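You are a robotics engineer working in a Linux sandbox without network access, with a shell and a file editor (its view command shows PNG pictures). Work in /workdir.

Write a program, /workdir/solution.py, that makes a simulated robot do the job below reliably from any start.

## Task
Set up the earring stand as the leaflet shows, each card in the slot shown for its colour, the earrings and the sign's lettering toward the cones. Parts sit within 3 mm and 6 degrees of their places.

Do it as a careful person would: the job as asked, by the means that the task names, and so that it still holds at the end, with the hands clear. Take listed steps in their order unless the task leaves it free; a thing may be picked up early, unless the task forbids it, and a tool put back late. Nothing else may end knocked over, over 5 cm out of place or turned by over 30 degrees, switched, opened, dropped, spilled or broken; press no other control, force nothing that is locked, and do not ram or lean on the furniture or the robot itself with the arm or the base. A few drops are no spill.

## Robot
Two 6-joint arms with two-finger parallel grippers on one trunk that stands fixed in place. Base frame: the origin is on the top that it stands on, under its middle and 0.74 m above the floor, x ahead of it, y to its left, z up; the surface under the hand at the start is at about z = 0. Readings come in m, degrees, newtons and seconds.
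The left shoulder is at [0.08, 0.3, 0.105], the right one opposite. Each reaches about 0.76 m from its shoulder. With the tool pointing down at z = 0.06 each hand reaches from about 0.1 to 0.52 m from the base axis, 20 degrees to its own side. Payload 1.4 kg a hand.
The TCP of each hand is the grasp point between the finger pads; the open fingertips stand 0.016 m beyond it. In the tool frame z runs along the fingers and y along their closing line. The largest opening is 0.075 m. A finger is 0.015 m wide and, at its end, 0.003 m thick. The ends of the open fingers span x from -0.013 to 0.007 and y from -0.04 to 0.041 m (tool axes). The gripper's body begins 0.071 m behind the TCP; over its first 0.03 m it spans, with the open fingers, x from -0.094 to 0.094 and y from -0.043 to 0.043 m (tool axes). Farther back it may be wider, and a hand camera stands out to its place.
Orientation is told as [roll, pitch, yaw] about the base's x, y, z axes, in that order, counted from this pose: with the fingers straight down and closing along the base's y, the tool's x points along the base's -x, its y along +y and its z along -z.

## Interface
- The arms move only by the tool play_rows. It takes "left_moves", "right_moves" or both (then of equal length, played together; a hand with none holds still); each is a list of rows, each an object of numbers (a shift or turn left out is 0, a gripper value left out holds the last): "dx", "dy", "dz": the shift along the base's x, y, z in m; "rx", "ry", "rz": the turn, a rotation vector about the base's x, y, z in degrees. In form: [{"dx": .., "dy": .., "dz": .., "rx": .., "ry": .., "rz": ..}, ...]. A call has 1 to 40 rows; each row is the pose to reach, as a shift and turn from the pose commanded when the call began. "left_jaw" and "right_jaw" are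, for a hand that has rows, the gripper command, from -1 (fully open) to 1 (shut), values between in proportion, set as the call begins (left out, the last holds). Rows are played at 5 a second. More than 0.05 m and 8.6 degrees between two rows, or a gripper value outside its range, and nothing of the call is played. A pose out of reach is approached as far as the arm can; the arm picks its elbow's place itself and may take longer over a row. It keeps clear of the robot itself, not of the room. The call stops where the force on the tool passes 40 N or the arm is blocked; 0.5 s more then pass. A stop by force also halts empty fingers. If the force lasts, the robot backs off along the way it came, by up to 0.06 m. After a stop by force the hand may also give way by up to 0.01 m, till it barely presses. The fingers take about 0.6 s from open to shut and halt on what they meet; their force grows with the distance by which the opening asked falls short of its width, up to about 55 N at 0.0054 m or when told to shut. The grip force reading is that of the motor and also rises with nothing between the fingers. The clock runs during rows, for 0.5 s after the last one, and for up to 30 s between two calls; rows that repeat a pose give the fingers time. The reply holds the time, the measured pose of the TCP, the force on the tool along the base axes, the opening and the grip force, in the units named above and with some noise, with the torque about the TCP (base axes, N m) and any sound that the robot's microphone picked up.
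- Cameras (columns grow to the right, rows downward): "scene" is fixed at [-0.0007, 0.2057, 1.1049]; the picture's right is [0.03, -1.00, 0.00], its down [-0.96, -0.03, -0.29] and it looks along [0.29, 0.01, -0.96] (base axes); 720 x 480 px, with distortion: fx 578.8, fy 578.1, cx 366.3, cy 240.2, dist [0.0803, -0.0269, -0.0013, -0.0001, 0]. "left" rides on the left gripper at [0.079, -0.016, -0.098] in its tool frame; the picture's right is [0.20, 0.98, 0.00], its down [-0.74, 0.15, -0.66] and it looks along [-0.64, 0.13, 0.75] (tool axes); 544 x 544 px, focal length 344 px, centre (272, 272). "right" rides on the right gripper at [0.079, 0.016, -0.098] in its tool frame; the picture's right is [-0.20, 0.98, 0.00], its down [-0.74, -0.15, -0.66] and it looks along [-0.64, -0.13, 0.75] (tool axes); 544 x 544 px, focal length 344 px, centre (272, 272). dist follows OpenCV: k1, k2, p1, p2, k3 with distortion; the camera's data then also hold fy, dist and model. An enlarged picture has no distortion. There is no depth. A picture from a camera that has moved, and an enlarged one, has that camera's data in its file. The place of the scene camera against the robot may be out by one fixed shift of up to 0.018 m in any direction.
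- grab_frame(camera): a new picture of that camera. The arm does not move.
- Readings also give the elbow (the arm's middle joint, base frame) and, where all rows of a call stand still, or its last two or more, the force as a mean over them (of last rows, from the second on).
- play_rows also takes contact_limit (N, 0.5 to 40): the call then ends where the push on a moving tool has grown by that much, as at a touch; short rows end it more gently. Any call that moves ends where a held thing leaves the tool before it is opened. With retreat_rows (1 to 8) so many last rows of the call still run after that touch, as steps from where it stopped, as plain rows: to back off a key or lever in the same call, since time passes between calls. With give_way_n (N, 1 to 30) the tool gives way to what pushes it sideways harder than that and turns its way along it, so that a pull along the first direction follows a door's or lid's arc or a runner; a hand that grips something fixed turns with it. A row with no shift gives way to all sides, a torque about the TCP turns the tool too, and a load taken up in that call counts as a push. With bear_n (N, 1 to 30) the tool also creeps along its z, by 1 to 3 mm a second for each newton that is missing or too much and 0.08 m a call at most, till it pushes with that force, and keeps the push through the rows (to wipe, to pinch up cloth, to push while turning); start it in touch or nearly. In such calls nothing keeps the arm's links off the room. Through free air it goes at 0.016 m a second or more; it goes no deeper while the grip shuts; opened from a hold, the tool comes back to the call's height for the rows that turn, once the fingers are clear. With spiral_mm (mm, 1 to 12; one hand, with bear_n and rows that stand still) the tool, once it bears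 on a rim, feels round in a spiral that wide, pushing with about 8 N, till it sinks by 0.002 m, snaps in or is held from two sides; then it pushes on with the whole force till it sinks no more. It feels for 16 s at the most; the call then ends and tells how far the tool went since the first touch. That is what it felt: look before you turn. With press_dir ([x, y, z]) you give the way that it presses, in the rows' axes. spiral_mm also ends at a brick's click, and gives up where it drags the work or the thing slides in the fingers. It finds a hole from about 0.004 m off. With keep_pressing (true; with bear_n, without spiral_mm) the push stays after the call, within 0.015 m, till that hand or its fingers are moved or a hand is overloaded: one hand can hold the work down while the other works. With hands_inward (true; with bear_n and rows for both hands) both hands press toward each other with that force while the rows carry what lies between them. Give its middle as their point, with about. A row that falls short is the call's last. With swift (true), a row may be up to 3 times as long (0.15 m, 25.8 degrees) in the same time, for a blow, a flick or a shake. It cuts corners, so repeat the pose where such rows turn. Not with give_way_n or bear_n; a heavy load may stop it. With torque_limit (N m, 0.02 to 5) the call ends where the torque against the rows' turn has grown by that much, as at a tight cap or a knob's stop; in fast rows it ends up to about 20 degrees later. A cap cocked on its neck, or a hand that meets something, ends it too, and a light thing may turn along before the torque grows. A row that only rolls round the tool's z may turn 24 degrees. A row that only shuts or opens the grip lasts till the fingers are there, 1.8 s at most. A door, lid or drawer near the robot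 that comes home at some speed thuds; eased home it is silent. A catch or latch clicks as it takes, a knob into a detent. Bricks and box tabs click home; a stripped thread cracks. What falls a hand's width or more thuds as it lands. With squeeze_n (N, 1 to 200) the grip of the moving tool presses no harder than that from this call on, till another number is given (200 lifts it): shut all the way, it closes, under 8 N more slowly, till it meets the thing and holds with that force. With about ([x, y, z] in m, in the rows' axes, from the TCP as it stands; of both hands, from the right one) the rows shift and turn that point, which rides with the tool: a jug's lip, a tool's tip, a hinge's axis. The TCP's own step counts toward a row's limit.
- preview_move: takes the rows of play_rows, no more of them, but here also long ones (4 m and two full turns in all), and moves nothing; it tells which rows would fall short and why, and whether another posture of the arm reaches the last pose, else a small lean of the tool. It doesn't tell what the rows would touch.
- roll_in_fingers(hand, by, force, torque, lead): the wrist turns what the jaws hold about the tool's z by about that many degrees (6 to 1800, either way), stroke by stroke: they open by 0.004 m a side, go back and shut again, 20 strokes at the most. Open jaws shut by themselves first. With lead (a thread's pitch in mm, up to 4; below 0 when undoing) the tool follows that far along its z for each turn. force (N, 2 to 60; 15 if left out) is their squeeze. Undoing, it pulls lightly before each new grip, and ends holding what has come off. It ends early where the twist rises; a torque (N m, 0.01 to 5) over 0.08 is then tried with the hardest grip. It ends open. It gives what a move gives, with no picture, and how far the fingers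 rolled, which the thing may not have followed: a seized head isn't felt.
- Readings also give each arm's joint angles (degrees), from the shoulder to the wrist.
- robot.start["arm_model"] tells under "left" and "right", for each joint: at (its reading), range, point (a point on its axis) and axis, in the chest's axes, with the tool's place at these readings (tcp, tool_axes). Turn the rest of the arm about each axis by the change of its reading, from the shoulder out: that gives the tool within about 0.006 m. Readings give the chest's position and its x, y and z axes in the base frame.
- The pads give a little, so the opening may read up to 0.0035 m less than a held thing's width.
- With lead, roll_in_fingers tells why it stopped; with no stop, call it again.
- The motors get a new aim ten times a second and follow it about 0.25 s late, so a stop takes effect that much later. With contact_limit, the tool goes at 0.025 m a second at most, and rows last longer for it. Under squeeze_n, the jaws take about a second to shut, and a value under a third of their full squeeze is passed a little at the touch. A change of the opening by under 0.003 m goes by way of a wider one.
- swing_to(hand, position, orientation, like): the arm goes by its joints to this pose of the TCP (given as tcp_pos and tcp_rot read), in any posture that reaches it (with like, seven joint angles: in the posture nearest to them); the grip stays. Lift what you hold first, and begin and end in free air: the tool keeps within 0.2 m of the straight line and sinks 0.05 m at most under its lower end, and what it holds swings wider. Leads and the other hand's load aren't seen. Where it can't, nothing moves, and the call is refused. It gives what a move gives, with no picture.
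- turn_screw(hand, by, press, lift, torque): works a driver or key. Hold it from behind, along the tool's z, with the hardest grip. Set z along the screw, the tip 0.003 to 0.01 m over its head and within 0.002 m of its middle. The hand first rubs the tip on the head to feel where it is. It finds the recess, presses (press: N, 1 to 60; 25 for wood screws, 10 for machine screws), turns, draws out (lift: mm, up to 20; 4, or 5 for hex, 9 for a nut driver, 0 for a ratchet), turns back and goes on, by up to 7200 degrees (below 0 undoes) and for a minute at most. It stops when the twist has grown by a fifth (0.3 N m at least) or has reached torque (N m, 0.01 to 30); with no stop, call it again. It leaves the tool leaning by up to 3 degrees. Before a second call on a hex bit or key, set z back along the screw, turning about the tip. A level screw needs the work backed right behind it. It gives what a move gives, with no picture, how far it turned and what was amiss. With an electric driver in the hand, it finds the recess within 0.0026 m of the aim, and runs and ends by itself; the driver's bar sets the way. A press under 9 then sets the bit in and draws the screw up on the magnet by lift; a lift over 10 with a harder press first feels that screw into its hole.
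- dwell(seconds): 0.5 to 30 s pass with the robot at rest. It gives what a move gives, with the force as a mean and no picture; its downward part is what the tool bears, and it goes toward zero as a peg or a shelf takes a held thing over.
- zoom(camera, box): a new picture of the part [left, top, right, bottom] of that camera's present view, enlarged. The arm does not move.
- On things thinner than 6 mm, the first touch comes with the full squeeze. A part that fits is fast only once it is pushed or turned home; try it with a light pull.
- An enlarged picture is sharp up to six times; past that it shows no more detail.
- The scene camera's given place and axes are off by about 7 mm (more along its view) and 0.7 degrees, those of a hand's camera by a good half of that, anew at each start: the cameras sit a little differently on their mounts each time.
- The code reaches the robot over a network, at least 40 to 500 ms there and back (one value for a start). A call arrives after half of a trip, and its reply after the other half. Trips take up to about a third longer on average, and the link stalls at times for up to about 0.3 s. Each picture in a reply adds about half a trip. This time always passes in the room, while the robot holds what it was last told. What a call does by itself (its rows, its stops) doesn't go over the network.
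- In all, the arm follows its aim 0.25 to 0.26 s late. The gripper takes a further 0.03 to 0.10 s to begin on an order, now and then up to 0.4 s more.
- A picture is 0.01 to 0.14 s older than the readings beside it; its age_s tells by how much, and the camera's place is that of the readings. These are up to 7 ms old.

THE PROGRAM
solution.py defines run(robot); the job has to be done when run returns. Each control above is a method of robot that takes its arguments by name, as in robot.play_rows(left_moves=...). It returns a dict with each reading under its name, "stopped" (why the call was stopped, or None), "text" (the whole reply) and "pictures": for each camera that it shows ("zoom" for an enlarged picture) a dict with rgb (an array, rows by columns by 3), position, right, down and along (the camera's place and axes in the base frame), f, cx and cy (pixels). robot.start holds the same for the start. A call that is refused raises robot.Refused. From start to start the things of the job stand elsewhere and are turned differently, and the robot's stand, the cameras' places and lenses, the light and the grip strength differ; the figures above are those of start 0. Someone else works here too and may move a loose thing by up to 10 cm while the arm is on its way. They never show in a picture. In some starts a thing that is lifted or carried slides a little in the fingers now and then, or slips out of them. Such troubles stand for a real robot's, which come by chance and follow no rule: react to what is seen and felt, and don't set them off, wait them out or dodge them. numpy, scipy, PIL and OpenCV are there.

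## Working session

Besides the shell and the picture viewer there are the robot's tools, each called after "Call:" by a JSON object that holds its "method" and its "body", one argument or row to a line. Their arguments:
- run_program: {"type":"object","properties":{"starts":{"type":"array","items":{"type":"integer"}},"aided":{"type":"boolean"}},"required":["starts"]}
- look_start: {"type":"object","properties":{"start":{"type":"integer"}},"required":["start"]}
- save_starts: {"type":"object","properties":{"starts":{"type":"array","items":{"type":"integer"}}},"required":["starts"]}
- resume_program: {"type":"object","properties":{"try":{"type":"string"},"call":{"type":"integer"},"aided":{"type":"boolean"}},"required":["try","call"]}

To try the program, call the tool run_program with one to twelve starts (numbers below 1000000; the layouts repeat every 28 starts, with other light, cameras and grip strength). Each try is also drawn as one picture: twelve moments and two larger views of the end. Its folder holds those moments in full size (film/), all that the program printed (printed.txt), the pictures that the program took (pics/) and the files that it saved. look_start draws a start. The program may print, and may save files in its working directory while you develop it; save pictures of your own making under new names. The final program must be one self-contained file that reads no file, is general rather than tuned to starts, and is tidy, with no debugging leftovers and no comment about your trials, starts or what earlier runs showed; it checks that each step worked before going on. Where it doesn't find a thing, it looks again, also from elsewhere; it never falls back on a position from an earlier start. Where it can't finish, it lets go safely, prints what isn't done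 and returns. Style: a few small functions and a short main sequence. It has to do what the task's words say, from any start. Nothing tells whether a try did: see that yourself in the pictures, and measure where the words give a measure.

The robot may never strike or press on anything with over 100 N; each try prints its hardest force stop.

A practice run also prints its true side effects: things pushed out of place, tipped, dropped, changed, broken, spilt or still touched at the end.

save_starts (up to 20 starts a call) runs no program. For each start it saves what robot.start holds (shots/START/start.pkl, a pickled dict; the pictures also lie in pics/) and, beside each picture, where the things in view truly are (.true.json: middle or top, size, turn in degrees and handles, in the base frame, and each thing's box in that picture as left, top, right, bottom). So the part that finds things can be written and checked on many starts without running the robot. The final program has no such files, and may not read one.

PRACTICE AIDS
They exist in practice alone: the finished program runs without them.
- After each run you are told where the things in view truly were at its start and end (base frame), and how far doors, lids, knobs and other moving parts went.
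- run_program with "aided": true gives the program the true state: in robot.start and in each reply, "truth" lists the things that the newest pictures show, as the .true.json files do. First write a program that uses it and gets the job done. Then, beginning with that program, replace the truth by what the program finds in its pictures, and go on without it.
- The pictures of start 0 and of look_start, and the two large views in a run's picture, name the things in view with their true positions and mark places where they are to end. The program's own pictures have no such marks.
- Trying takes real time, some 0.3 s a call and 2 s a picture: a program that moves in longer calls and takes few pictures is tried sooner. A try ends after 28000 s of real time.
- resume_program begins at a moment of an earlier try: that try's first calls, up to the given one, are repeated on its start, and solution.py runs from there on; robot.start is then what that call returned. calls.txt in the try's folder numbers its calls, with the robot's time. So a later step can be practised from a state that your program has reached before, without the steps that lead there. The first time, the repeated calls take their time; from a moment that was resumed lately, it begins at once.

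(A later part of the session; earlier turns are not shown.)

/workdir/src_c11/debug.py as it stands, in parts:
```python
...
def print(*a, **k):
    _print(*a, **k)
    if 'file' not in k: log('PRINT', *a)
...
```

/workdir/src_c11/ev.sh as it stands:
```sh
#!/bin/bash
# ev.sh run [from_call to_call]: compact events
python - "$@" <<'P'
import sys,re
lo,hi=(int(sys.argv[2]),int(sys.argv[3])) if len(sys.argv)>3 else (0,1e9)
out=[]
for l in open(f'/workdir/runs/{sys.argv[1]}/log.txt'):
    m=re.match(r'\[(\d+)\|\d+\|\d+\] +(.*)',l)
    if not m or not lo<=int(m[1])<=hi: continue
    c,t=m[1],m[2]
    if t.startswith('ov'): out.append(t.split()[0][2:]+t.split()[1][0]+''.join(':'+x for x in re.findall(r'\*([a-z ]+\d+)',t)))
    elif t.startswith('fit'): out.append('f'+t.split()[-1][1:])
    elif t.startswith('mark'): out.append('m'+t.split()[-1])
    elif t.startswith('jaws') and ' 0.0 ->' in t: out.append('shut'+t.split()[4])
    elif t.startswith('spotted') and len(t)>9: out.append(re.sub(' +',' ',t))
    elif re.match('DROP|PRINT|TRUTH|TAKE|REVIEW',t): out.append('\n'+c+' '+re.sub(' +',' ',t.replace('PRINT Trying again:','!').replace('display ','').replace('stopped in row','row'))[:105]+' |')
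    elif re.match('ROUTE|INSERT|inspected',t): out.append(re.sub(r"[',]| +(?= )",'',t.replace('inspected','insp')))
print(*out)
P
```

```bash
cd /workdir/src; wc -c p*.py; cat p9_job.py
```

```text
  7000 p1_geometry.py
  2979 p2_kit.py
 11151 p3_world.py
 27040 p4_vision.py
 21230 p5_plan.py
  7776 p6_bench.py
  6216 p7_act.py
 16061 p8_find.py
 22027 p9_job.py
121480 total

# ---------------------------------------------------------------- handling a part

FINGERTIPS = np.array([[0, 0, 0.016], [-0.02, 0, -0.01]])


def best_opening(bench, arm, q, width):
    """The opening around a part that leaves the fingers most room."""
    openings = np.minimum(width + np.array([0.005, 0.008, 0.012, 0.018, 0.026]), FULL_OPENING)
    gaps = gauge(bench, arm, skip=[arm.load])(np.tile(q, (len(openings), 1)), openings)
    return openings[np.argmax(np.minimum(gaps, (openings - width) / 2) + 0.05 * openings)]


def expect(bench, view, thing, *others):
    """Corrects the belief by a picture, which must not show that the first of these things has gone."""
    least = 0.45 * (not thing.trusted) if thing.parent else 0.1 if thing.trusted else GOOD_MATCH
    if observe(bench, view, thing, *others).get(thing, 1) < least:
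        raise Trouble(f"the {thing.name} isn't where it was")


def holds(arm, width):
    """Whether the opening fits a part of that width; a card is too thin for it to tell."""
    return 0.6 * width - 0.0015 < arm.opening < 1.1 * width + 0.003


def check_load(bench, arm):
    """Learns from a picture how the load lies in the fingers, and makes sure that it is still there."""
    part = arm.load
    match = observe(bench, hand_view(bench, arm), part) if holds(arm, arm.width) else None
    if match is None or arm.opening < 0.0005 and match.get(part, 1) < 0.25 + 0.2 * bool(part.failures and arm.opening < 0.00025):
        lose_load(arm)
        raise Trouble(f"the {part.name} isn't in the hand")
    return match


def take(bench, part, arm, grip, turn=EYE):
    """Closes the hand on the part, wherever that is; in a seat, the fingers bring it to this turn."""
    def goal():
        return (seat_pose(bench, part, part.seat) @ turn if part.seat else part.pose()) @ grip.pose

    set_jaws(bench, arm, best_opening(bench, arm, arm.solve(goal()), grip.width))
    lookout = arm.solve(goal() @ shift(y=-0.028 * arm.side, z=-0.055))
    if joint_room(lookout) > 2 and gauge(bench, arm)(lookout[None])[0] > 0.012:
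        travel(bench, arm, lookout)
    else:
        travel(bench, arm, arm.solve(goal()), short=0.06)
    expect(bench, hand_view(bench, arm), part)
    travel(bench, arm, arm.solve(goal()))
    if not part.parent:
        expect(bench, hand_view(bench, arm), part)
    if settle(bench, arm, goal(), FINGERTIPS, 0.0012, 3) > 0.005:
        raise Trouble(f"the hand didn't get to the {part.name}")
    if standoff(part, grip) > SHALLOW:
        glide(bench, arm, goal() @ shift(z=standoff(part, grip)[0] - 0.01), touching=True)
    off = change(EYE, inv(arm.pose()) @ goal()) * [1, 0, 1, 0, 1, 0]
    part.trusted, part.slots = False, [part.pose()] * bool(part.parent and part.parent not in bench.arms)
    set_jaws(bench, arm, 0, squeeze_n=40)
    if not holds(arm, grip.width):
        raise Trouble(f"the hand missed the {part.name}")
    part.put(arm, twist(off), (1, 0.4, 1, 0.7, 1.5, 0.7), inv(grip.pose))
    arm.load, arm.width, part.seat = part, grip.width, None


def let_go(bench, arm):
    opening = best_opening(bench, arm, arm.q, max(arm.opening, arm.width))
    arm.load = None
    set_jaws(bench, arm, opening)
    step_back(bench, arm)


def pick_up(bench, part, step):
    park(bench, bench.other(step.arm), goal=step.arm.solve(part.pose() @ step.grip.pose))
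    rise = lift(part) + MM
    take(bench, part, step.arm, step.grip)
    glide(bench, step.arm, shift(z=rise) @ step.arm.pose())
    check_load(bench, step.arm)


def drag(bench, part):
    """Sets a shut hand on a part that can't be gripped where it lies, and draws it toward open ground."""
    slides = plan_slides(bench, part)
    cost, arm, pose, move = min((plan_drag(bench, part, arm, *slides) for arm in bench.arms), key=lambda plan: plan[0])
    if cost == np.inf:
        raise NoWay(f"the {part.name} can't be reached")
    park(bench, bench.other(arm), goal=arm.solve(pose))
    set_jaws(bench, arm, 0)
    touch = inv(part.pose()) @ pose
    travel(bench, arm, arm.solve(shift(z=0.008) @ pose))
    expect(bench, hand_view(bench, arm), part)
    pressed = shift(z=-0.012) @ part.pose() @ touch
    drawn = shift(*move + 0.012 * move / norm(move) * [1, 1, 0]) @ pressed
    drive(bench, arm, arm.solve(np.array(line(arm.pose(), pressed, 0.004) + line(pressed, drawn, 0.004))), touching=True)
    glide(bench, arm, shift(z=0.015) @ arm.pose(), touching=True)
    part.last, part.pivot = part.middle() + move, None


def display(bench, arm, facing):
    """Holds the load above the table so that the scene camera looks at it from this direction."""
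    q, view = random_postures(60000), View(bench.overview, bench.camera, [], [])
    poses = arm.base.pose() @ joint_frames(arm.side, q)[-1] @ inv(arm.pose()) @ arm.load.pose() @ shift(*arm.load.shape.middle)
    local = inv(view.camera.pose()) @ poses
    costs = 5 * (local[:, :3, :3] @ facing * local[:, :3, 3]).sum(1) / norm(local[:, :3, 3], axis=1)
    costs += norm((q - arm.q) * JOINT_REACH, axis=1) + 3 * poses[:, 2, 3]
    costs += 9 * ~(view.inside(view.project(local[:, :3, 3]), 60) & in_reach(poses[:, :3, 3]))
    k = np.argsort(costs)[:1500]
    k = k[np.argsort(-gauge(bench, arm, load_points(arm))(q[k]).clip(None, 0.03), kind="stable")[:40]]
    for i in k:
        points = apply(poses[i], arm.load.shape.grid - arm.load.shape.middle)
        costs[i] += 6 * sum(behind(view.eye(), *spheres, points).mean() for spheres in (arm.spheres(q[i]), bench.other(arm).spheres()))
    travel(bench, arm, q[k[costs[k].argmin()]])


def turn_right(bench, part):
    """Shows a part that had fallen to the cameras till its marks tell which way round it is."""
    arm, marks = part.parent, part.kind.marks
    view, scores = hand_view(bench, arm), np.zeros(len(marks.flips))
    for count in range(7):
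        observe(bench, view, part)
        scores += [mark_score(view, marks, part.pose() @ flip) for flip in marks.flips]
        flip = marks.flips[np.argmax(scores + 0.02 * rng.random(len(scores)))]
        if scores.max() > max(np.sort(scores)[-2] + 0.15, 0.32):
            part.rest, part.fallen = part.rest @ flip, False
            return
        facing, radius = flip[:3, :3] @ marks.facing, 0.02 + norm(part.shape.high - part.shape.low) / 2
        if count % 3 == 2:
            view = look_at(bench, apply(part.pose(), part.shape.corners), 0.12 + radius, 2 * part.pose()[:3, :3] @ facing)
        else:
            park(bench, bench.other(arm))
            display(bench, arm, facing)
            view = scene_view(bench, part.middle(), radius)
    raise Trouble(f"it can't be told which way round the {part.name} is")


def hand_over(bench, part, step):
    giver = part.parent
    park(bench, step.arm, goal=step.meeting)
    travel(bench, giver, step.meeting)
    part.doubt((0.7, 0.1, 0.7, 0.2, 1, 0.2))
    take(bench, part, step.arm, step.grip)
    let_go(bench, giver)


def occupant(bench, seat):
    return next((part for part in bench.parts if part.seat is seat), None)


def seat_pose(bench, part, seat):
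    """Where the part belongs, given how its supports truly stand."""
    pose, supports = bench.plinth.pose() @ seat.pose, [occupant(bench, support) for support in seat.supports]
    if not supports or None in supports:
        return pose
    mates = apply(pose, part.kind.mates)
    moves = np.array([apply(thing.pose() @ inv(thing.frame() @ thing.rest), mate[None])[0] - mate for thing, mate in zip(supports, mates)])
    across = mates[1] - mates[0]
    return changed(pose, np.r_[moves.mean(0), np.cross(across, moves[1] - moves[0]) / (across @ across)])


def tipping(mates, degrees):
    """Raises the second of two mating points about the first."""
    axis = np.cross(mates[-1] - mates[0], [0, 0, 1])
    return changed(shift(*mates[0]), np.r_[0, 0, 0, axis / (norm(axis) + 1e-9) * degrees * RAD]) @ shift(*-mates[0])


def insert(bench, part, seat, turn):
    """Rubs the held part into its seat in small circles; a long tab goes in corner first."""
    arm, kind = part.parent, part.kind
    mates = apply(inv(arm.pose()) @ part.pose(), kind.mates)

    def tool(height, aside=(0, 0), tip=0, inward=0):
        lean = shift(*inward * (corners[-1] - corners[0])) @ tipping(corners, tip)
        return shift(z=height) @ seat_pose(bench, part, seat) @ shift(*aside) @ lean @ turn @ inv(part.pose()) @ arm.pose()

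    def heights():
        return off_by(part.pose(), seat_pose(bench, part, seat) @ turn, kind.mates)[:, 2]

    def look(*doubtful):
        if check_load(bench, arm).get(bench.plinth, 0) > 0.8:
            observe(bench, scene_view(bench, part.middle(), 0.17), *doubtful)
        else:
            expect(bench, scene_view(bench, part.middle(), 0.17), bench.plinth, *doubtful)

    def rub(rim, radius, tip):
        t = np.linspace(0, 1, 24 if radius > 2 else 10 if radius > 1 else 5)
        angles = np.arange(len(t)) + rng.random() * 7
        circle = np.c_[np.cos(angles), np.sin(angles) * (1 - 0.13 * tip)] * np.interp(t, [0, 0.15, 0.55, 0.8, 1], [0, 1, 1, 0.3, 0])[:, None]
        poses = [tool(max(rim - np.interp(u, [0, 0.15, 0.6, 1], [-1, 2, 6, 8]) * MM, -0.004), radius * MM * aside,
                      tip * np.interp(u, [0.7, 0.9], [1, 0]), tip / 100 * np.interp(u, [0.5, 0.7, 0.9, 1], [1, -1, -1, 0]))
                 for u, aside in zip(t, circle)]
        drive(bench, arm, arm.solve(np.array(poses)), touching=True)
        return heights().mean() < rim - 0.0045

    part.slots.append(seat_pose(bench, part, seat))
    corners = kind.mates[np.argsort(norm(mates, axis=1))]
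    if joint_room(arm.solve(tool(kind.rise, tip=kind.tip))) < 3:
        corners = corners[::-1]
    park(bench, bench.other(arm), goal=arm.solve(tool(kind.rise)))
    travel(bench, arm, arm.solve(tool(kind.rise)), short=0.025)
    part.doubt((0.7, 0.1, 0.7, 0.2, 1, 0.2))
    look()
    travel(bench, arm, arm.solve(tool(kind.rise, tip=kind.tip, inward=kind.tip / 100)))
    rim = kind.depth
    for attempt in range(8):
        if attempt % 2 == 0:
            look(*[part] * bool(attempt))
        settle(bench, arm, tool(rim + 0.004, tip=kind.tip, inward=kind.tip / 100), mates, 0.001, 2)
        sinking = rub(rim, kind.rub[attempt % len(kind.rub)], kind.tip)
        while sinking and heights().max() > 0.001:
            sinking = rub(heights().mean(), 1, 0)
        part.doubt((0.7, 0.1, 0.7, 0.2, 1, 0.2))
        if heights().max() < 0.0025 + 0.0004 * attempt:
            check_load(bench, arm)
            if heights().max() < 0.004 + 0.0004 * attempt:
                return
        rim = kind.depth if kind.tip else min(kind.depth, heights().max() + 0.002)
        glide(bench, arm, shift(z=rim + 0.004 - heights().mean()) @ arm.pose(), touching=True)
    raise Trouble(f"the {part.name} didn't go in")


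def misplacement(bench, part):
    return norm(off_by(part.pose(), seat_pose(bench, part, part.seat), part.kind.mates), axis=1).max()


def confirm_seat(bench, part, view):
    """Makes sure that the part sits in its seat: by this view, or else by views from close by."""
    unlike, credit = [], 0
    for count in range(4):
        match = observe(bench, close_view(bench, part, unlike) if count else view, part).get(part, 0)
        off = misplacement(bench, part)
        credit += int(match > 0.75 - 0.04 * count and off < 0.003) - int(match > GOOD_MATCH and off > 0.006)
        if credit > 0:
            return
        if count < 3:
            part.put(bench.plinth, part.seat.pose, part.kind.play)
    part.seat = None
    raise Trouble(f"the {part.name} doesn't sit in its place")


def prop_up(bench, card, seat):
    """Sets a held card upright against the front wall of its slot, where the weight of its earrings can't tilt it."""
    arm, place = card.parent, seat_pose(bench, card, seat)
    hold, off = inv(card.pose()) @ arm.pose(), change(EYE, inv(place) @ card.pose())
    tools = place @ twist(np.array([off * [1, 0, 1, lean, 1, 0] for lean in (0, 0.3, 0.6, 1)])) @ hold
    q = arm.solve(tools)
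    tool = tools[np.argmax([*(joint_room(q) > 0.5)[:-1] & (gauge(bench, arm)(np.nan_to_num(q[:-1])) > 0.001), True])]
    for ahead in np.arange(0.7, 3, 0.5) * MM:
        glide(bench, arm, shift(*MM * UP - ahead * place[:3, 1]) @ tool, touching=True)
        if (inv(place) @ card.pose())[1, 3] < -0.0006:
            break


def release(bench, part, seat):
    """Leaves the held part in the seat that it has reached."""
    arm = part.parent
    if part in bench.cards.values():
        prop_up(bench, part, seat)
    part.put(bench.plinth, seat.pose, part.kind.play)
    bench.plinth.trusted = False
    if seat.spare:
        lay(part, part.pose(), FLAT.spread)
        let_go(bench, arm)
        return expect(bench, hand_view(bench, arm), part)
    part.seat = seat
    let_go(bench, arm)
    confirm_seat(bench, part, hand_view(bench, arm))


def leans(card):
    return abs(card.pose()[2, 1]) > 4.7 * RAD


def leaning_cards(bench, step):
    """Those cards of a step that lean in their slots, as seen aslant from both sides."""
    cards = [part for part, _ in step if part in bench.cards.values()]
    for card in cards:
        card.doubt((0.3, 0.3, 0, 3, 0, 0.3))
    for side in (-0.7, 0.7)[:len(cards)]:
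        with suppress(Trouble):
            points = np.vstack([apply(card.pose(), card.shape.corners[:8]) for card in cards])
            observe(bench, look_at(bench, points, 0.24, bench.plinth.pose()[:3, :3] @ [side, -0.8, 0.5]), *cards)
    return list(filter(leans, cards))


# ---------------------------------------------------------------- the job

def relocate(bench, thing):
    """Makes sure of a thing's place. If it has gone, tries the slots that it was near, and then looks all around."""
    fallen = thing.kind and (thing.parent or not thing.found())
    if thing.found():
        thing.last = thing.middle()
        thing.trusted = inspect(bench, thing, 1 + bool(fallen)) and (fallen or norm(thing.middle() - thing.last) < 0.005)
        if thing.trusted:
            return
        if fallen and thing.parent is not bench.table:
            thing.slots.append(thing.frame() @ thing.rest)
    for pose in thing.slots[::-1][:3]:
        if norm(thing.put(bench.table, pose, (2, 2, 2, 4, 2, 2)).middle() - thing.last) < 0.06 and inspect(bench, thing, 2):
            return
    thing.pivot = None
    if fallen:
        thing.rests, thing.fallen = thing.kind.falls, bool(thing.kind.marks)
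    search(bench, [thing], thing.last, 0.1, 0.17 + 0.4 * norm(thing.shape.high - thing.shape.low))
    thing.slots = []


def recheck(bench, part):
    """Takes a close look at a mounted part, and finds out where it is if it has left its seat."""
    try:
        confirm_seat(bench, part, close_view(bench, part, []))
    except Trouble as trouble:
        print("Checking again:", trouble)
        if not part.seat:
            relocate(bench, part)


def recover(bench, part):
    """Brings the hands and the belief back into a known state after trouble."""
    for arm in bench.arms:
        with suppress(Trouble):
            if arm.load and arm.load.parent is arm:
                check_load(bench, arm)
        with suppress(Trouble):
            if not arm.load or arm.load.parent is not arm:
                let_go(bench, arm)
    for arm in 2 * sorted(bench.arms, key=lambda arm: bool(arm.load)):
        with suppress(Trouble):
            park(bench, arm)
    for base in (bench.plinth, bench.card_board, bench.part_board):
        if base in (bench.plinth, part.parent) and observe(bench, scene_view(bench, base.middle(), 0.25), base).get(base, 0) < 0.75:
            relocate(bench, base)
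    if len(part.failures) == 3 and not any(arm.load for arm in bench.arms):
        calibrate(bench)
    if part.seat:
        recheck(bench, part)
    elif part.parent not in bench.arms:
        relocate(bench, part)


def choose(bench, options):
    """The part that is in a hand, or else one that is easy to mount, with its route and how that ends."""
    held = [option for option in options if option[0].parent in bench.arms]
    plans = []
    for part, seats in held or sorted(options, key=lambda option: len(option[0].failures)):
        plans.append((part, *(plan_route(bench, part, seats) if part.found() else (None, None, np.inf))))
        if plans[-1][-1] < (5 if len(options) < 3 else 25):
            break
    return min(plans, key=lambda plan: plan[-1])[:-1]


def mount(bench, part, route, ending):
    """Takes the part along its route and into a seat, or to a spare place where it can be gripped better."""
    step = route[0] if route else None
    try:
        if route and part.parent not in bench.arms:
            pick_up(bench, part, step)
        if part.fallen and part.parent in bench.arms:
            return turn_right(bench, part)
        if not route and part.found() and not part.parent:
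            drag(bench, part)
        if not route:
            raise Trouble(f"no way to its place was found for the {part.name}")
        for step in route[1:]:
            hand_over(bench, part, step)
        insert(bench, part, *ending)
        release(bench, part, ending[0])
    except FAULTS as trouble:
        print("Trying again:", trouble)
        part.failures += [(step.arm, step.grip.pose)] if step else []
        recover(bench, part)


def straighten(bench, card):
    """Grips a card that leans in its slot, and sets it upright."""
    seat, grips = card.seat, pick(card.kind.grips, (card.kind.grips.cost < MAKESHIFT) & (card.kind.grips.width < 0.002))
    cost, (_, turn), k, arm = min(((*way, k, arm) for arm in bench.arms for k, way in enumerate(zip(*seat_costs(bench, arm, card, grips, [seat])))),
                                  key=lambda way: way[0])
    try:
        park(bench, bench.other(arm), goal=arm.solve(seat_pose(bench, card, seat) @ turn @ grips.pose[k]))
        take(bench, card, arm, pick(grips, k), turn)
        release(bench, card, seat)
    except FAULTS as trouble:
        print("Trying again:", trouble)
        recover(bench, card)


def leaflet_steps(bench):
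    """The steps that the leaflet shows, each as its parts with the seats that they may take."""
    sides = [Seat(shift(x * MM, 0.0225, 0.022)) for x in SIDE_X]
    pegs = [Seat(shift(x * MM, -0.066, 0.022)) for x in PEG_X]
    lower, upper = Seat(shift(0, -0.0155, 0.047), sides), Seat(shift(0, 0.0325, 0.097), sides)
    rows = (upper, ("yellow", "blue", "orange", "black")), (lower, ("red", "white", "green", "pink"))
    return [[(side, sides) for side in bench.sides],
            *[[(rail, [seat]) for rail in bench.rails] for seat in (lower, upper)],
            *[[(bench.cards[colour], [Seat(rail.pose @ shift(x * MM, 0, 0.014), [rail, rail])]) for colour, x in zip(colours, CARD_X)]
              for rail, colours in rows],
            [(bench.sign, [Seat(shift(0, 0.0705, 0.1795), sides)])],
            [(cone, pegs) for cone in bench.cones]]


def open_options(bench, step):
    options = [(part, [seat for seat in seats if not occupant(bench, seat)]) for part, seats in step if not part.seat]
    return [option for option in options if option[1]]


def mount_all(bench, step):
    patience = len(step) + 16
    while open_options(bench, step):
        if patience <= 0:
            raise Trouble("a step couldn't be finished")
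        try:
            patience -= 1
            mount(bench, *choose(bench, open_options(bench, step)))
        except FAULTS as trouble:
            print("Trying again:", trouble)
            patience -= 8 * isinstance(trouble, NotFound)


def carry_out(bench, step):
    mount_all(bench, step)
    for _ in range(3):
        cards = leaning_cards(bench, step)
        for card in cards:
            with suppress(*FAULTS):
                straighten(bench, card)
            mount_all(bench, step)
        if not cards:
            break


def review(bench):
    """Looks over the finished stand from above and from the front. Tells whether every part still sits in its place."""
    unsure, toward = bench.parts, 0.6 * UP - bench.plinth.pose()[:3, 1]
    for card in bench.cards.values():
        card.doubt((0.3, 0.3, 0, 2, 0, 0.3))
    for row in (None, -0.06, 0.06):
        with suppress(Trouble):
            points = apply(bench.plinth.pose(), box((-60, 60), (-60, 60), (40, 160)) * MM + [row or 0, 0, 0])
            match = observe(bench, look_at(bench, points, 0.3, toward) if row else plain_view(bench, bench.plinth, 0.24))
            unsure = [part for part in unsure if match.get(part, 0) < 0.7 or misplacement(bench, part) > 0.003]
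    for part in unsure:
        recheck(bench, part)
    return all(part.seat for part in bench.parts) and not any(map(leans, bench.cards.values()))


def put_aside(bench, arm):
    """Lowers the load onto a free place and lets it go."""
    q, load = random_postures(60000), load_points(arm)
    points = apply(arm.base.pose() @ joint_frames(arm.side, q)[-1], load[::len(load) // 20 + 1])
    k = np.argsort(points[..., 2].mean(1) + 9 * ((points[..., 2].min(1) < 0.02) | ~in_reach(points).all(1)))[:2000]
    clearance = gauge(bench, arm, load)
    travel(bench, arm, q[k[np.argmax(clearance(q[k]) > 0.015)]])
    for _ in range(3):
        glide(bench, arm, shift(z=0.002 - clearance(arm.q[None])[0]) @ arm.pose(), touching=True)
    lay(arm.load, arm.load.pose(), FLAT.spread)
    let_go(bench, arm)


def clear_hands(bench):
    for arm in bench.arms:
        with suppress(*FAULTS):
            if arm.load:
                put_aside(bench, arm)
            park(bench, arm)


def run(robot):
    bench = Bench(robot)
    steps = leaflet_steps(bench)
    try:
        survey(bench)
        for _ in range(3):
            for step in steps:
                carry_out(bench, step)
            if review(bench):
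                break
    except FAULTS as trouble:
        print("Giving up:", trouble)
    clear_hands(bench)
    missing = [part.name for part in bench.parts if not part.seat]
    print("Not done: " + ", ".join(missing) if missing else "The stand is set up.")
```

```bash
cd /workdir/src; ./at.sh 025_start187 "812|1275|134\] PRINT STRAIGHTEN blue" 2 30 230; cat at.sh
```

```text
#!/bin/bash
# at.sh run pattern before after: compact events around each PRINT matching pattern
for c in $(grep -E "PRINT.*($2)" /workdir/runs/$1/log.txt | sed -E 's/^\[([0-9]+).*/\1/'); do echo "-- $1"; /workdir/src/ev.sh $1 $((c-$3)) $((c+$4)) | tr -d '\n' | cut -c1-${5:-650}; echo; done
```

```bash
cd /workdir/src; cat ev.sh; grep -n "^\[\(81[2-9]\|82[0-4]\)|" ../runs/025_start187/log.txt | cut -c1-260; grep -n "def seat_costs" -A28 p5_plan.py
```

```text
#!/bin/bash
# ev.sh run [from_call to_call]: compact events
python - "$@" <<'P'
import sys,re
lo,hi=(int(sys.argv[2]),int(sys.argv[3])) if len(sys.argv)>3 else (0,1e9)
out=[]
for l in open(f'/workdir/runs/{sys.argv[1]}/log.txt'):
    m=re.match(r'\[(\d+)\|\d+\|\d+\] +(.*)',l)
    if not m or not lo<=int(m[1])<=hi: continue
    c,t=m[1],m[2]
    if t.startswith('ov'): out.append(t.split()[0][2:]+t.split()[1][0]+''.join(':'+x for x in re.findall(r'\*([a-z ]+\d+)',t)))
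    elif t.startswith('fit'): out.append('f'+t.split()[-1][1:])
    elif t.startswith('mark'): out.append('m'+t.split()[-1])
    elif t.startswith('jaws') and ' 0.0 ->' in t: out.append('shut'+t.split()[4])
    elif t.startswith('spotted') and len(t)>9: out.append(re.sub(' +',' ',t))
    elif re.match('DROP|PRINT|TRUTH|TAKE|REVIEW',t): out.append('\n'+c+' '+re.sub(' +',' ',t.replace('PRINT Trying again:','!').replace('display ','').replace('stopped in row','row'))[:105]+' |')
    elif re.match('ROUTE|INSERT|inspected',t): out.append(re.sub(r"[',]| +(?= )",'',t.replace('inspected','insp')))
print(*out)
P
993:[812|1275|134]   ov238 right plin100 card83 side91 side77 rail90 rail82 cone79 sign99 *yell100 *blue93 *oran100 *blac96 red 75 whit83 gree100 pink97 rel [-1.1 -0.5  0.8  0.8 -0.   0.2]
994:[812|1275|134] LEAN yel 3.7 blu 5.4 ora 1.6 bla 0.5 red 3.8 whi 1.3 gre 0.8 pin 1.9
995:[812|1275|134] PRINT STRAIGHTEN blue card
996:[813|1278|134]      r 23 follow err [ 1.2 -2.   2.8] F [0.3, 1.0, 0.3] op 65.5 rel [-1.1 -0.5  0.8  0.8 -0.   0.2] 
997:[813|1278|134] fric [2.2 1.9 0.5 1.5 2.4 3.9] bias [-2.8 -0.5 -4.3  3.3  5.8  3.9]
998:[813|1278|134] TAKE blue card left at [-16.   0.  62.] z [-0.3  0.  -1. ] x [-1.   0.   0.3]
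999:[814|1279|134]      jaws l 27.5 -> 27.8 0.1
1000:[814|1279|134] PRINT Trying again: the goal is out of reach
1001:[814|1279|134] RECOVER blue card [('straighten', 2228), ('g', 2350), ('take', 1896), ('travel', 1476)]
1002:[815|1279|134]      jaws l 53.8 -> 53.8 0.0
1003:[816|1279|134]      jaws r 75.0 -> 74.5 0.0
1004:[817|1282|134]      l 21 follow err [ 0.9 -0.5  0.1] F [0.1, 1.2, 0.1] op 53.8  
1005:[818|1283|134]   ov239 scene *plin97 card81 part88 side94 side100 rail86 rail92 cone100 cone98 sign100 yell92 blue100 oran100 blac32 red 92 whit100 gree100 pink100 
1006:[819|1285|135]      l 17 follow err [-0.7 -0.   2.1] F [0.4, 0.7, 0.2] op 53.8  
1007:[820|1286|135]   ov240 left plin81 part64 side90 side93 rail86 rail88 cone94 cone62 sign90 yell95 *blue100 oran79 blac97 red 95 whit100 gree96 pink100 
1008:[821|1288|136]      l 17 follow err [-0.6 -1.1 -0.8] F [0.0, 1.7, 2.2] op 53.8  
1009:[822|1289|136]   ov241 left card100 side64 side94 rail71 rail64 cone87 sign53 *yell100 *blue96 *oran100 *blac87 red 99 whit66 gree62 pink76 
1010:[823|1292|136]      l 22 follow err [ 0.3  0.5 -0.7] F [0.4, 0.7, -0.5] op 53.8  
1011:[824|1293|136]   ov242 left plin100 part96 side87 side90 rail98 rail59 cone78 sign85 *yell99 *blue99 *oran100 *blac95 red 76 whit98 gree100 pink67 
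1012:[824|1293|136] LEAN yel 3.2 blu 5.5 ora 1.7 bla -0.0 red 3.8 whi 1.2 gre 0.9 pin 1.9
1013:[824|1293|136] PRINT STRAIGHTEN blue card
1014:[824|1293|137] fric [3.4 1.3 0.5 0.5 3.4 3.9] bias [-1.2  2.1 -4.7  3.6  3.3  1.3]
1015:[824|1293|137] TAKE blue card left at [-16.   0.  62.] z [-0.3  0.  -1. ] x [-1.   0.   0.3]
209:def seat_costs(bench, arm, part, grip, seats):
210-    """For each grip the cost of its best way into one of the seats, and the seat and the part's pose in it."""
211-    best, choice = np.full(len(grip.pose), np.inf), [(seats[0], EYE)] * len(grip.pose)
212-    for seat in seats:
213-        for turn, extra in part.kind.turns:
214-            k = np.flatnonzero(best > extra)
215-            costs = extra + pose_costs(bench, arm, part, pick(grip, k), bench.plinth.pose() @ seat.pose @ turn, part.kind.rise)
216-            for i, cost in zip(k, costs):
217-                if cost < best[i]:
218-                    best[i], choice[i] = cost, (seat, turn)
219-    slant = 1 + grip.pose[:, 2, 2]
220-    return best + 2 * slant + 20 * (standoff(part, grip) > SHALLOW) + sight_costs(arm, part, grip), choice
221-
222-
223-def failure_costs(arm, part, grip):
224-    """A cost for grips like those that have gone wrong before."""
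225-    return sum(8 * np.exp(-norm(change(pose, grip.pose) / [0.03, 0.03, 0.03, 0.7, 0.7, 0.7], axis=1))
226-               for hand, pose in part.failures if hand is arm)
227-
228-
229-def pick(grip, which):
230-    return Grip(*[column[which] for column in grip])
231-
232-
233-def hands_gap(giver, held, taker, wanted, every=1):
234-    """The gap between a hand that holds a part and one that comes for it, for each pair of grips."""
235-    a = apply(held.pose, giver.hand_points(held.width + 0.008))[..., ::every, :]
236-    b = apply(wanted.pose, taker.hand_points(wanted.width + 0.008))[..., ::every, :]
237-    radii = giver.hand[::every, 3, None] + taker.hand[::every, 3]
```

```bash
cd /workdir/src; cat p7_act.py; cat p2_kit.py; cat lean.py
```

```text
# ---------------------------------------------------------------- moving

def lose_load(arm):
    part = arm.load
    arm.load, part.last, part.pivot, part.parent = None, part.middle(), None, None


def play(bench, arm, poses, **options):
    """Sends the tool through these poses, given as the motors would read them."""
    while poses:
        rows = change(arm.aim, np.array(poses[:40])) / [1, 1, 1, RAD, RAD, RAD]
        rows = rows[np.logical_and.accumulate(norm(rows[:, 3:], axis=1) < 150)]
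        moves = [dict(zip(("dx", "dy", "dz", "rx", "ry", "rz"), map(float, row))) for row in rows]
        try:
            reply = bench.robot.play_rows(**{arm.name + "_moves": moves}, **options)
        except bench.robot.Refused as refusal:
            raise Trouble(f"a move was refused: {refusal}")
        for each in bench.arms:
            each.read(reply)
        arm.aim, poses = poses[len(rows) - 1], poses[len(rows):]
        short = "out of reach" in reply["text"]
        if short or reply["stopped"]:
            arm.aim, arm.adrift = arm.reading, short
            arm.barred += [arm.q] * (short and "other arm" not in reply["text"])
            if arm.load and arm.load.parent is arm and "left the tool" in (reply["stopped"] or ""):
                lose_load(arm)
            raise Trouble(f"the {arm.name} arm was stopped: {reply['stopped'] or 'out of reach'}")


def drive(bench, arm, postures, touching=False):
    """Goes through postures, leading each joint by as much as its friction has been found to hold it back."""
    lean, commands = np.zeros(6), []
    if joint_room(postures).min() < -1.5:
        raise Trouble("the goal is out of reach")
    for before, posture in zip([arm.q, *postures], postures):
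        lean = np.clip(lean + (posture - before) / 0.12, -1, 1)
        commands.append(posture + arm.bias + arm.friction * lean)
    poses = list(joint_frames(arm.side, np.array(commands))[-1])
    play(bench, arm, line(arm.aim, poses[0], 0.04) + poses[1:])
    if arm.adrift and not touching and arm.force < 4:
        arm.aim, arm.adrift = joint_frames(arm.side, commands[-1] + arm.q - postures[-1])[-1], False
    elif not touching and arm.q[2] < 140 and arm.force < 8:
        short = np.clip(postures[-1] - arm.q, -0.7, 0.7)
        arm.bias += 0.3 * short
        arm.friction = np.clip(arm.friction + 0.1 * short * lean, 0.05, 0.8)


def set_jaws(bench, arm, opening, **options):
    play(bench, arm, [arm.aim], **{arm.name + "_jaw": float(np.clip(1 - 2 * opening / FULL_OPENING, -1, 1))}, **options)


def follow(bench, arm, path, gaps):
    """Goes along a path of postures, slowly at its ends and where it is narrow."""
    lengths = norm(np.diff(path, axis=0) * JOINT_REACH, axis=1) + 1e-6
    run = np.cumsum(lengths)
    stride = np.clip(np.r_[0.008, gaps[1:-1], 0.008], 0.006, 0.04)[1:]
    stride = (stride + 0.35 * abs(run[:, None] - run)).min(1).clip(None, 0.01 + 0.5 * run)
    tools = joint_frames(arm.side, path)[-1]
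    steps = change(tools[:-1], tools[1:])
    effort = np.maximum.reduce([lengths / stride, norm(steps[:, :3], axis=1) / 0.04, norm(steps[:, 3:], axis=1) / (7 * RAD)])
    clock = np.r_[0, np.cumsum(effort)]
    ticks = np.linspace(0, clock[-1], int(clock[-1]) + 2)[1:]
    drive(bench, arm, np.transpose([np.interp(ticks, clock, joint) for joint in path.T]))


def line(A, B, stride):
    step = change(A, B)
    count = int(max(norm(step[:3]) / stride, norm(step[3:]) / min(5 * stride, 8 * RAD))) + 1
    return [changed(A, step * (i + 1) / count) for i in range(count)]


def travel(bench, arm, goal, short=0.0):
    """Goes to a posture by a free way, or stops that much short of it."""
    if joint_room(goal) < 0:
        raise NoWay("the goal is out of reach")
    path, gaps = find_path(bench, arm, goal)
    k = norm((path - goal) * JOINT_REACH, axis=1) >= short
    count = np.flatnonzero(k)[-1] + 1 if k.any() else 0
    if count > 1:
        follow(bench, arm, path[:count], gaps[:count])


def glide(bench, arm, T, touching=False):
    """Moves the tool slowly and straight to pose T."""
    drive(bench, arm, arm.solve(np.array(line(arm.pose(), T, 0.006))), touching)


def off_by(A, B, points):
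    return apply(A, points) - apply(B, points)


def settle(bench, arm, T, points, within, tries=4):
    """Corrects until these points of the tool are within so much of where pose T has them."""
    for _ in range(tries):
        error = norm(off_by(arm.pose(), T, points) * [1, 1, 0.4], axis=1).max()
        if error < within:
            break
        glide(bench, arm, T)
    return norm(off_by(arm.pose(), T, points), axis=1).max()


def step_back(bench, arm):
    """Takes the hand a little way from what it is near."""
    clearance = gauge(bench, arm, load_points(arm))
    path = exits(clearance, arm, arm.q)[0].path
    if len(path) > 1:
        follow(bench, arm, path, clearance(path))


def park(bench, arm, points=None, goal=None):
    """Folds the arm up: so that the scene camera sees these points, or else far from the stand and the other arm's goal."""
    q = np.array([[arm.side * heading, *fold, 0, 0] for heading in range(-60, 91, 15)
                  for fold in ((-70, 150, 20), (-25, 85, 70), (0, 60, 70))], float)
    middles, radii = arm.spheres(q)
    costs = abs(q[:, 0]) / 2000 + (q[:, 1] + 70) / 450 - 0.15 * (norm(q - arm.q, axis=1) < 10)
    costs -= 20 * gauge(bench, arm, load_points(arm), bench.arms[:2 * (points is None)])(q)
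    if points is None:
        other = bench.other(arm)
        others, widths = other.spheres(np.array([other.q, other.q if goal is None else goal]))
        gaps = np.array([(cdist(each[2:], others.reshape(-1, 3)) - radii[2:, None] - np.tile(widths, 2)).min() for each in middles])
        costs += 50 * (0.06 - gaps).clip(0, None) + (q[:, 0] * arm.side < -30)
        costs -= norm(middles[:, LINKS, :2] - bench.plinth.pose()[:2, 3], axis=1).clip(0, 0.5)
    else:
        costs += [2 * behind(bench.camera.pose()[:3, 3], each, radii + 0.01, points).mean() for each in middles]
    for posture in q[np.argsort(costs)[:3]]:
        try:
            return travel(bench, arm, posture) if norm(posture - arm.q) > 10 else None
        except NoWay:
            continue

# ---------------------------------------------------------------- the kit

SLATE, OAK, BEECH, WALNUT = (70, 75, 82), (215, 175, 115), (235, 195, 135), (125, 88, 72)
TEAK, NAVY, BRASS, CHALK = (175, 122, 82), (45, 50, 75), (200, 160, 50), (225, 222, 212)
GREY, BLACK, SHADE, PAPER = (145, 150, 160), (55, 55, 55), (18, 15, 13), (245, 242, 232)
CARD_COLOURS = {"yellow": (218, 175, 46), "blue": (48, 80, 140), "orange": (200, 98, 40), "black": (44, 42, 40),
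                "red": (160, 46, 42), "white": (235, 232, 222), "green": (54, 102, 55), "pink": (218, 140, 165)}
ALL = (-999, 999)
CARD_X, SIDE_X, PEG_X = (-84, -28, 28, 84), (-120, 120), (-56, 56)
FOOT = 2.7


def sheet(corners, proud):
    """A patch of the leaflet, which leans back."""
    return [(x, 0.4856 * up + back - proud, FOOT + 0.8742 * up) for x, up in corners for back in (0, 1)]


PLINTH = Shape((SLATE, [box(span(0, 280), span(0, 184), (FOOT, 22))]),
               (SHADE, [slot(x, 20, 7.4, 91.4, 22) for x in SIDE_X]),
               (BRASS, [lathe([(3, 22), (3, 36)], x, -66, 12) for x in PEG_X]))
SIDE = Shape((OAK, carve((span(0, 6), span(0, 122), (0, 185)),
                         (ALL, (-61, 35.3), (90, 185)), (ALL, (-61, -14.5), (40, 185)),
                         (ALL, span(10, 23.4), (82, 185)), (ALL, span(-38, 23.4), (32, 185)),
                         (ALL, span(48, 5.4), (165.5, 185))) + [box(span(0, 6), span(-2.5, 90), (-15, 0))]))
RAIL = Shape((WALNUT, carve((span(0, 270), span(0, 22), (0, 26)), *[(span(x, 7.4), ALL, (0, 7)) for x in SIDE_X])),
             (SHADE, [slot(x, 0, 51.4, 4.8, 26) for x in CARD_X]))
SIGN = Shape((NAVY, carve((span(0, 270), span(0, 4), (0, 48)), *[(span(x, 7.4), ALL, (0, 8)) for x in SIDE_X])))
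CONE = Shape((CHALK, [lathe([(14, 0), (14, 15), (4, 54)], sides=20)]))
CARDS = {name: Shape((colour, [box(span(0, 48), span(0, 1.5), (0, 64))]),
                     (None, [np.vstack([box(span(x, 8), (-8, -0.75), (17, 34)), box(span(x, 2), (-3, -0.75), [46])])
                             for x in (-10, 10)]))
         for name, colour in CARD_COLOURS.items()}
PART_BOARD = Shape((BEECH, [box(span(0, 290), span(0, 260), (FOOT, 9))]),
                   (TEAK, [box(span(0, 280), span(109, 28), (9, 27))]
                    + [box(span(0, 140), span(y, 9.5), (9, 21.5)) for y in (31.75, 46.25)]))
CARD_BOARD = Shape((BEECH, [box(span(0, 260), span(0, 260), (FOOT, 9))]),
                   (TEAK, [box(span(0, 241), span(y, 22), (9, 23)) for y in (-5, 75)]))
LEAFLET = Shape((PAPER, [sheet([(-210.5, 0), (210.5, 0), (210.5, 300.6), (-210.5, 300.6)], 0)]),
                (BLACK, [sheet([(49.5, 12), (154, 12), (154, 80), (49.5, 80)], 0.2),
                         sheet([(-197, 216.7), (-177, 236.7), (-106, 224.7), (-106, 221), (-121, 197), (-197, 212.7)], 0.2)]),
                (None, [[(x, y, z) for x in (-170, 170) for y, z in ((5, FOOT), (140, 245), (140, FOOT))]]))
TABLE = Shape((GREY, [box((-300, 1000), (-1200, 1200), (-30, -1.5))]))

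# final lean of cards, refitted from the review views: lean.py runs...
__name__='x';exec(open('/workdir/src/dims.py').read())
import re
for run in sys.argv[1:]:
    V=pickle.load(open(f'/workdir/runs/{run}/views.pkl','rb'));L=open(f'/workdir/runs/{run}/log.txt').read()
    ns=[int(n) for n in re.findall(r' ov(\d+) ',L[L.rindex('REVIEW'):])];R={}
    for d in [d for d in V if d['n'] in ns]:
        v=load_view(d);P=[t for t in v.things if t.name=='plinth'][0].pose()
        for t in v.things:
            if t.name.endswith(' card') or t.name=='sign':
                t.put(None,t.pose(),np.array([.5,.4,.2,2,.3,.5]));m=align(v,[t]).get(t,0);X=inv(P)@t.pose()
                sd=np.sqrt(v.camera.belief.cov[t.block,t.block][3,3])/RAD
                if m>.7: R.setdefault(t.name[:3],[]).append((np.degrees(np.arcsin(X[2,1])),1/sd**2))
    print(run[-3:],len(ns),' '.join('%s %.1f(%.1f)'%(k,np.average(np.array(r)[:,0],weights=np.array(r)[:,1]),np.std(np.array(r)[:,0])) for k,r in R.items()),flush=True)
```

```bash
cd /workdir; ls shots/0 shots/0/pics; python - <<'E'
import json,glob
f=glob.glob('shots/0/pics/*scene*.true.json')[0]
d=json.load(open(f))
t=d if isinstance(d,list) else d.get('things',d)
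for x in (t if isinstance(t,list) else t.items()):
    if 'card' in str(x)[:60] or 'rail' in str(x)[:60]: print(str(x)[:260])
E
ls runs/025_start187; cat runs/025_start187/printed.txt | head -30
```

```text
shots/0:
pics
start.pkl

shots/0/pics:
000_left.json
000_left.png
000_left.true.json
000_right.json
000_right.png
000_right.true.json
000_scene.json
000_scene.png
000_scene.true.json
{'name': 'slotted rail', 'centre': [0.116, 0.53, 0.013], 'size': [0.27, 0.022, 0.026], 'yaw': -80.0, 'tilt': 0, 'foot_top_z': [0.0, 0.026], 'box': [124, 321, 274, 359]}
{'name': 'slotted rail', 'centre': [0.308, 0.551, 0.022], 'size': [0.27, 0.022, 0.026], 'yaw': 110.0, 'tilt': 0, 'foot_top_z': [0.009, 0.035], 'box': [126, 213, 267, 270]}
{'name': 'red display card', 'centre': [0.408, -0.088, 0.044], 'size': [0.048, 0.009, 0.064], 'yaw': -90.0, 'tilt': 4, 'foot_top_z': [0.012, 0.076], 'box': [507, 186, 540, 198]}
{'name': 'white display card', 'centre': [0.328, -0.144, 0.044], 'size': [0.048, 0.009, 0.064], 'yaw': -90.0, 'tilt': 4, 'foot_top_z': [0.012, 0.076], 'box': [539, 226, 573, 236]}
{'name': 'green display card', 'centre': [0.408, 0.024, 0.044], 'size': [0.048, 0.009, 0.064], 'yaw': -90.0, 'tilt': 4, 'foot_top_z': [0.012, 0.076], 'box': [452, 186, 481, 197]}
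{'name': 'pink display card', 'centre': [0.328, -0.032, 0.044], 'size': [0.048, 0.009, 0.064], 'yaw': -90.0, 'tilt': 4, 'foot_top_z': [0.012, 0.076], 'box': [481, 226, 513, 235]}
{'name': 'yellow display card', 'centre': [0.328, -0.088, 0.044], 'size': [0.048, 0.009, 0.064], 'yaw': -90.0, 'tilt': 4, 'foot_top_z': [0.012, 0.076], 'box': [510, 226, 543, 235]}
{'name': 'blue display card', 'centre': [0.408, -0.144, 0.044], 'size': [0.048, 0.009, 0.064], 'yaw': -90.0, 'tilt': 4, 'foot_top_z': [0.012, 0.076], 'box': [536, 187, 569, 198]}
{'name': 'orange display card', 'centre': [0.328, 0.024, 0.044], 'size': [0.048, 0.009, 0.064], 'yaw': -90.0, 'tilt': 4, 'foot_top_z': [0.012, 0.076], 'box': [453, 225, 483, 235]}
{'name': 'black display card', 'centre': [0.408, -0.032, 0.044], 'size': [0.048, 0.009, 0.064], 'yaw': -90.0, 'tilt': 4, 'foot_top_z': [0.012, 0.076], 'box': [480, 187, 511, 197]}
calls.txt
film
film.png
log.txt
ov001.jpg
ov002.jpg
ov003.jpg
ov004.jpg
ov005.jpg
ov006.jpg
ov007.jpg
ov008.jpg
ov009.jpg
ov010.jpg
ov011.jpg
ov012.jpg
ov013.jpg
ov014.jpg
ov015.jpg
ov016.jpg
ov017.jpg
ov018.jpg
ov019.jpg
ov020.jpg
ov021.jpg
ov022.jpg
ov023.jpg
ov024.jpg
ov025.jpg
ov026.jpg
ov027.jpg
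ov028.jpg
ov029.jpg
ov030.jpg
ov031.jpg
ov032.jpg
ov033.jpg
ov034.jpg
ov035.jpg
ov036.jpg
ov037.jpg
ov038.jpg
ov039.jpg
ov040.jpg
ov041.jpg
ov042.jpg
ov043.jpg
ov044.jpg
ov045.jpg
ov046.jpg
ov047.jpg
ov048.jpg
ov049.jpg
ov050.jpg
ov051.jpg
ov052.jpg
ov053.jpg
ov054.jpg
ov055.jpg
ov056.jpg
ov057.jpg
ov058.jpg
ov059.jpg
ov060.jpg
ov061.jpg
ov062.jpg
ov063.jpg
ov064.jpg
ov065.jpg
ov066.jpg
ov067.jpg
ov068.jpg
ov069.jpg
ov070.jpg
ov071.jpg
ov072.jpg
ov073.jpg
ov074.jpg
ov075.jpg
ov076.jpg
ov077.jpg
ov078.jpg
ov079.jpg
ov080.jpg
ov081.jpg
ov082.jpg
ov083.jpg
ov084.jpg
ov085.jpg
ov086.jpg
ov087.jpg
ov088.jpg
ov089.jpg
ov090.jpg
ov091.jpg
ov092.jpg
ov093.jpg
ov094.jpg
ov095.jpg
ov096.jpg
ov097.jpg
ov098.jpg
ov099.jpg
ov100.jpg
ov101.jpg
ov102.jpg
ov103.jpg
ov104.jpg
ov105.jpg
ov106.jpg
ov107.jpg
ov108.jpg
ov109.jpg
ov110.jpg
ov111.jpg
ov112.jpg
ov113.jpg
ov114.jpg
ov115.jpg
ov116.jpg
ov117.jpg
ov118.jpg
ov119.jpg
ov120.jpg
ov121.jpg
ov122.jpg
ov123.jpg
ov124.jpg
ov125.jpg
ov126.jpg
ov127.jpg
ov128.jpg
ov129.jpg
ov130.jpg
ov131.jpg
ov132.jpg
ov133.jpg
ov134.jpg
ov135.jpg
ov136.jpg
ov137.jpg
ov138.jpg
ov139.jpg
ov140.jpg
ov141.jpg
ov142.jpg
ov143.jpg
ov144.jpg
ov145.jpg
ov146.jpg
ov147.jpg
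ov148.jpg
ov149.jpg
ov150.jpg
ov151.jpg
ov152.jpg
ov153.jpg
ov154.jpg
ov155.jpg
ov156.jpg
ov157.jpg
ov158.jpg
ov159.jpg
ov160.jpg
ov161.jpg
ov162.jpg
ov163.jpg
ov164.jpg
ov165.jpg
ov166.jpg
ov167.jpg
ov168.jpg
ov169.jpg
ov170.jpg
ov171.jpg
ov172.jpg
ov173.jpg
ov174.jpg
ov175.jpg
ov176.jpg
ov177.jpg
ov178.jpg
ov179.jpg
ov180.jpg
ov181.jpg
ov182.jpg
ov183.jpg
ov184.jpg
ov185.jpg
ov186.jpg
ov187.jpg
ov188.jpg
ov189.jpg
ov190.jpg
ov191.jpg
ov192.jpg
ov193.jpg
ov194.jpg
ov195.jpg
ov196.jpg
ov197.jpg
ov198.jpg
ov199.jpg
ov200.jpg
ov201.jpg
ov202.jpg
ov203.jpg
ov204.jpg
ov205.jpg
ov206.jpg
ov207.jpg
ov208.jpg
ov209.jpg
ov210.jpg
ov211.jpg
ov212.jpg
ov213.jpg
ov214.jpg
ov215.jpg
ov216.jpg
ov217.jpg
ov218.jpg
ov219.jpg
ov220.jpg
ov221.jpg
ov222.jpg
ov223.jpg
ov224.jpg
ov225.jpg
ov226.jpg
ov227.jpg
ov228.jpg
ov229.jpg
ov230.jpg
ov231.jpg
ov232.jpg
ov233.jpg
ov234.jpg
ov235.jpg
ov236.jpg
ov237.jpg
ov238.jpg
ov239.jpg
ov240.jpg
ov241.jpg
ov242.jpg
ov243.jpg
ov244.jpg
ov245.jpg
ov246.jpg
ov247.jpg
ov248.jpg
ov249.jpg
ov250.jpg
ov251.jpg
ov252.jpg
ov253.jpg
ov254.jpg
ov255.jpg
ov256.jpg
ov257.jpg
pics
printed.txt
solution.py
views.pkl
Trying again: the side didn't go in
Trying again: the left arm was stopped: stopped in row 13 (left hand): the held thing left the tool; the commanded pose is now the measured one
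Trying again: the goal is blocked
Trying again: the hand didn't get to the blue card
Trying again: the cone isn't where it was
Trying again: the goal is out of reach
Trying again: the goal is out of reach
Trying again: the goal is out of reach
Trying again: the goal is out of reach
Trying again: the goal is out of reach
Trying again: the goal is out of reach
The stand is set up.
```

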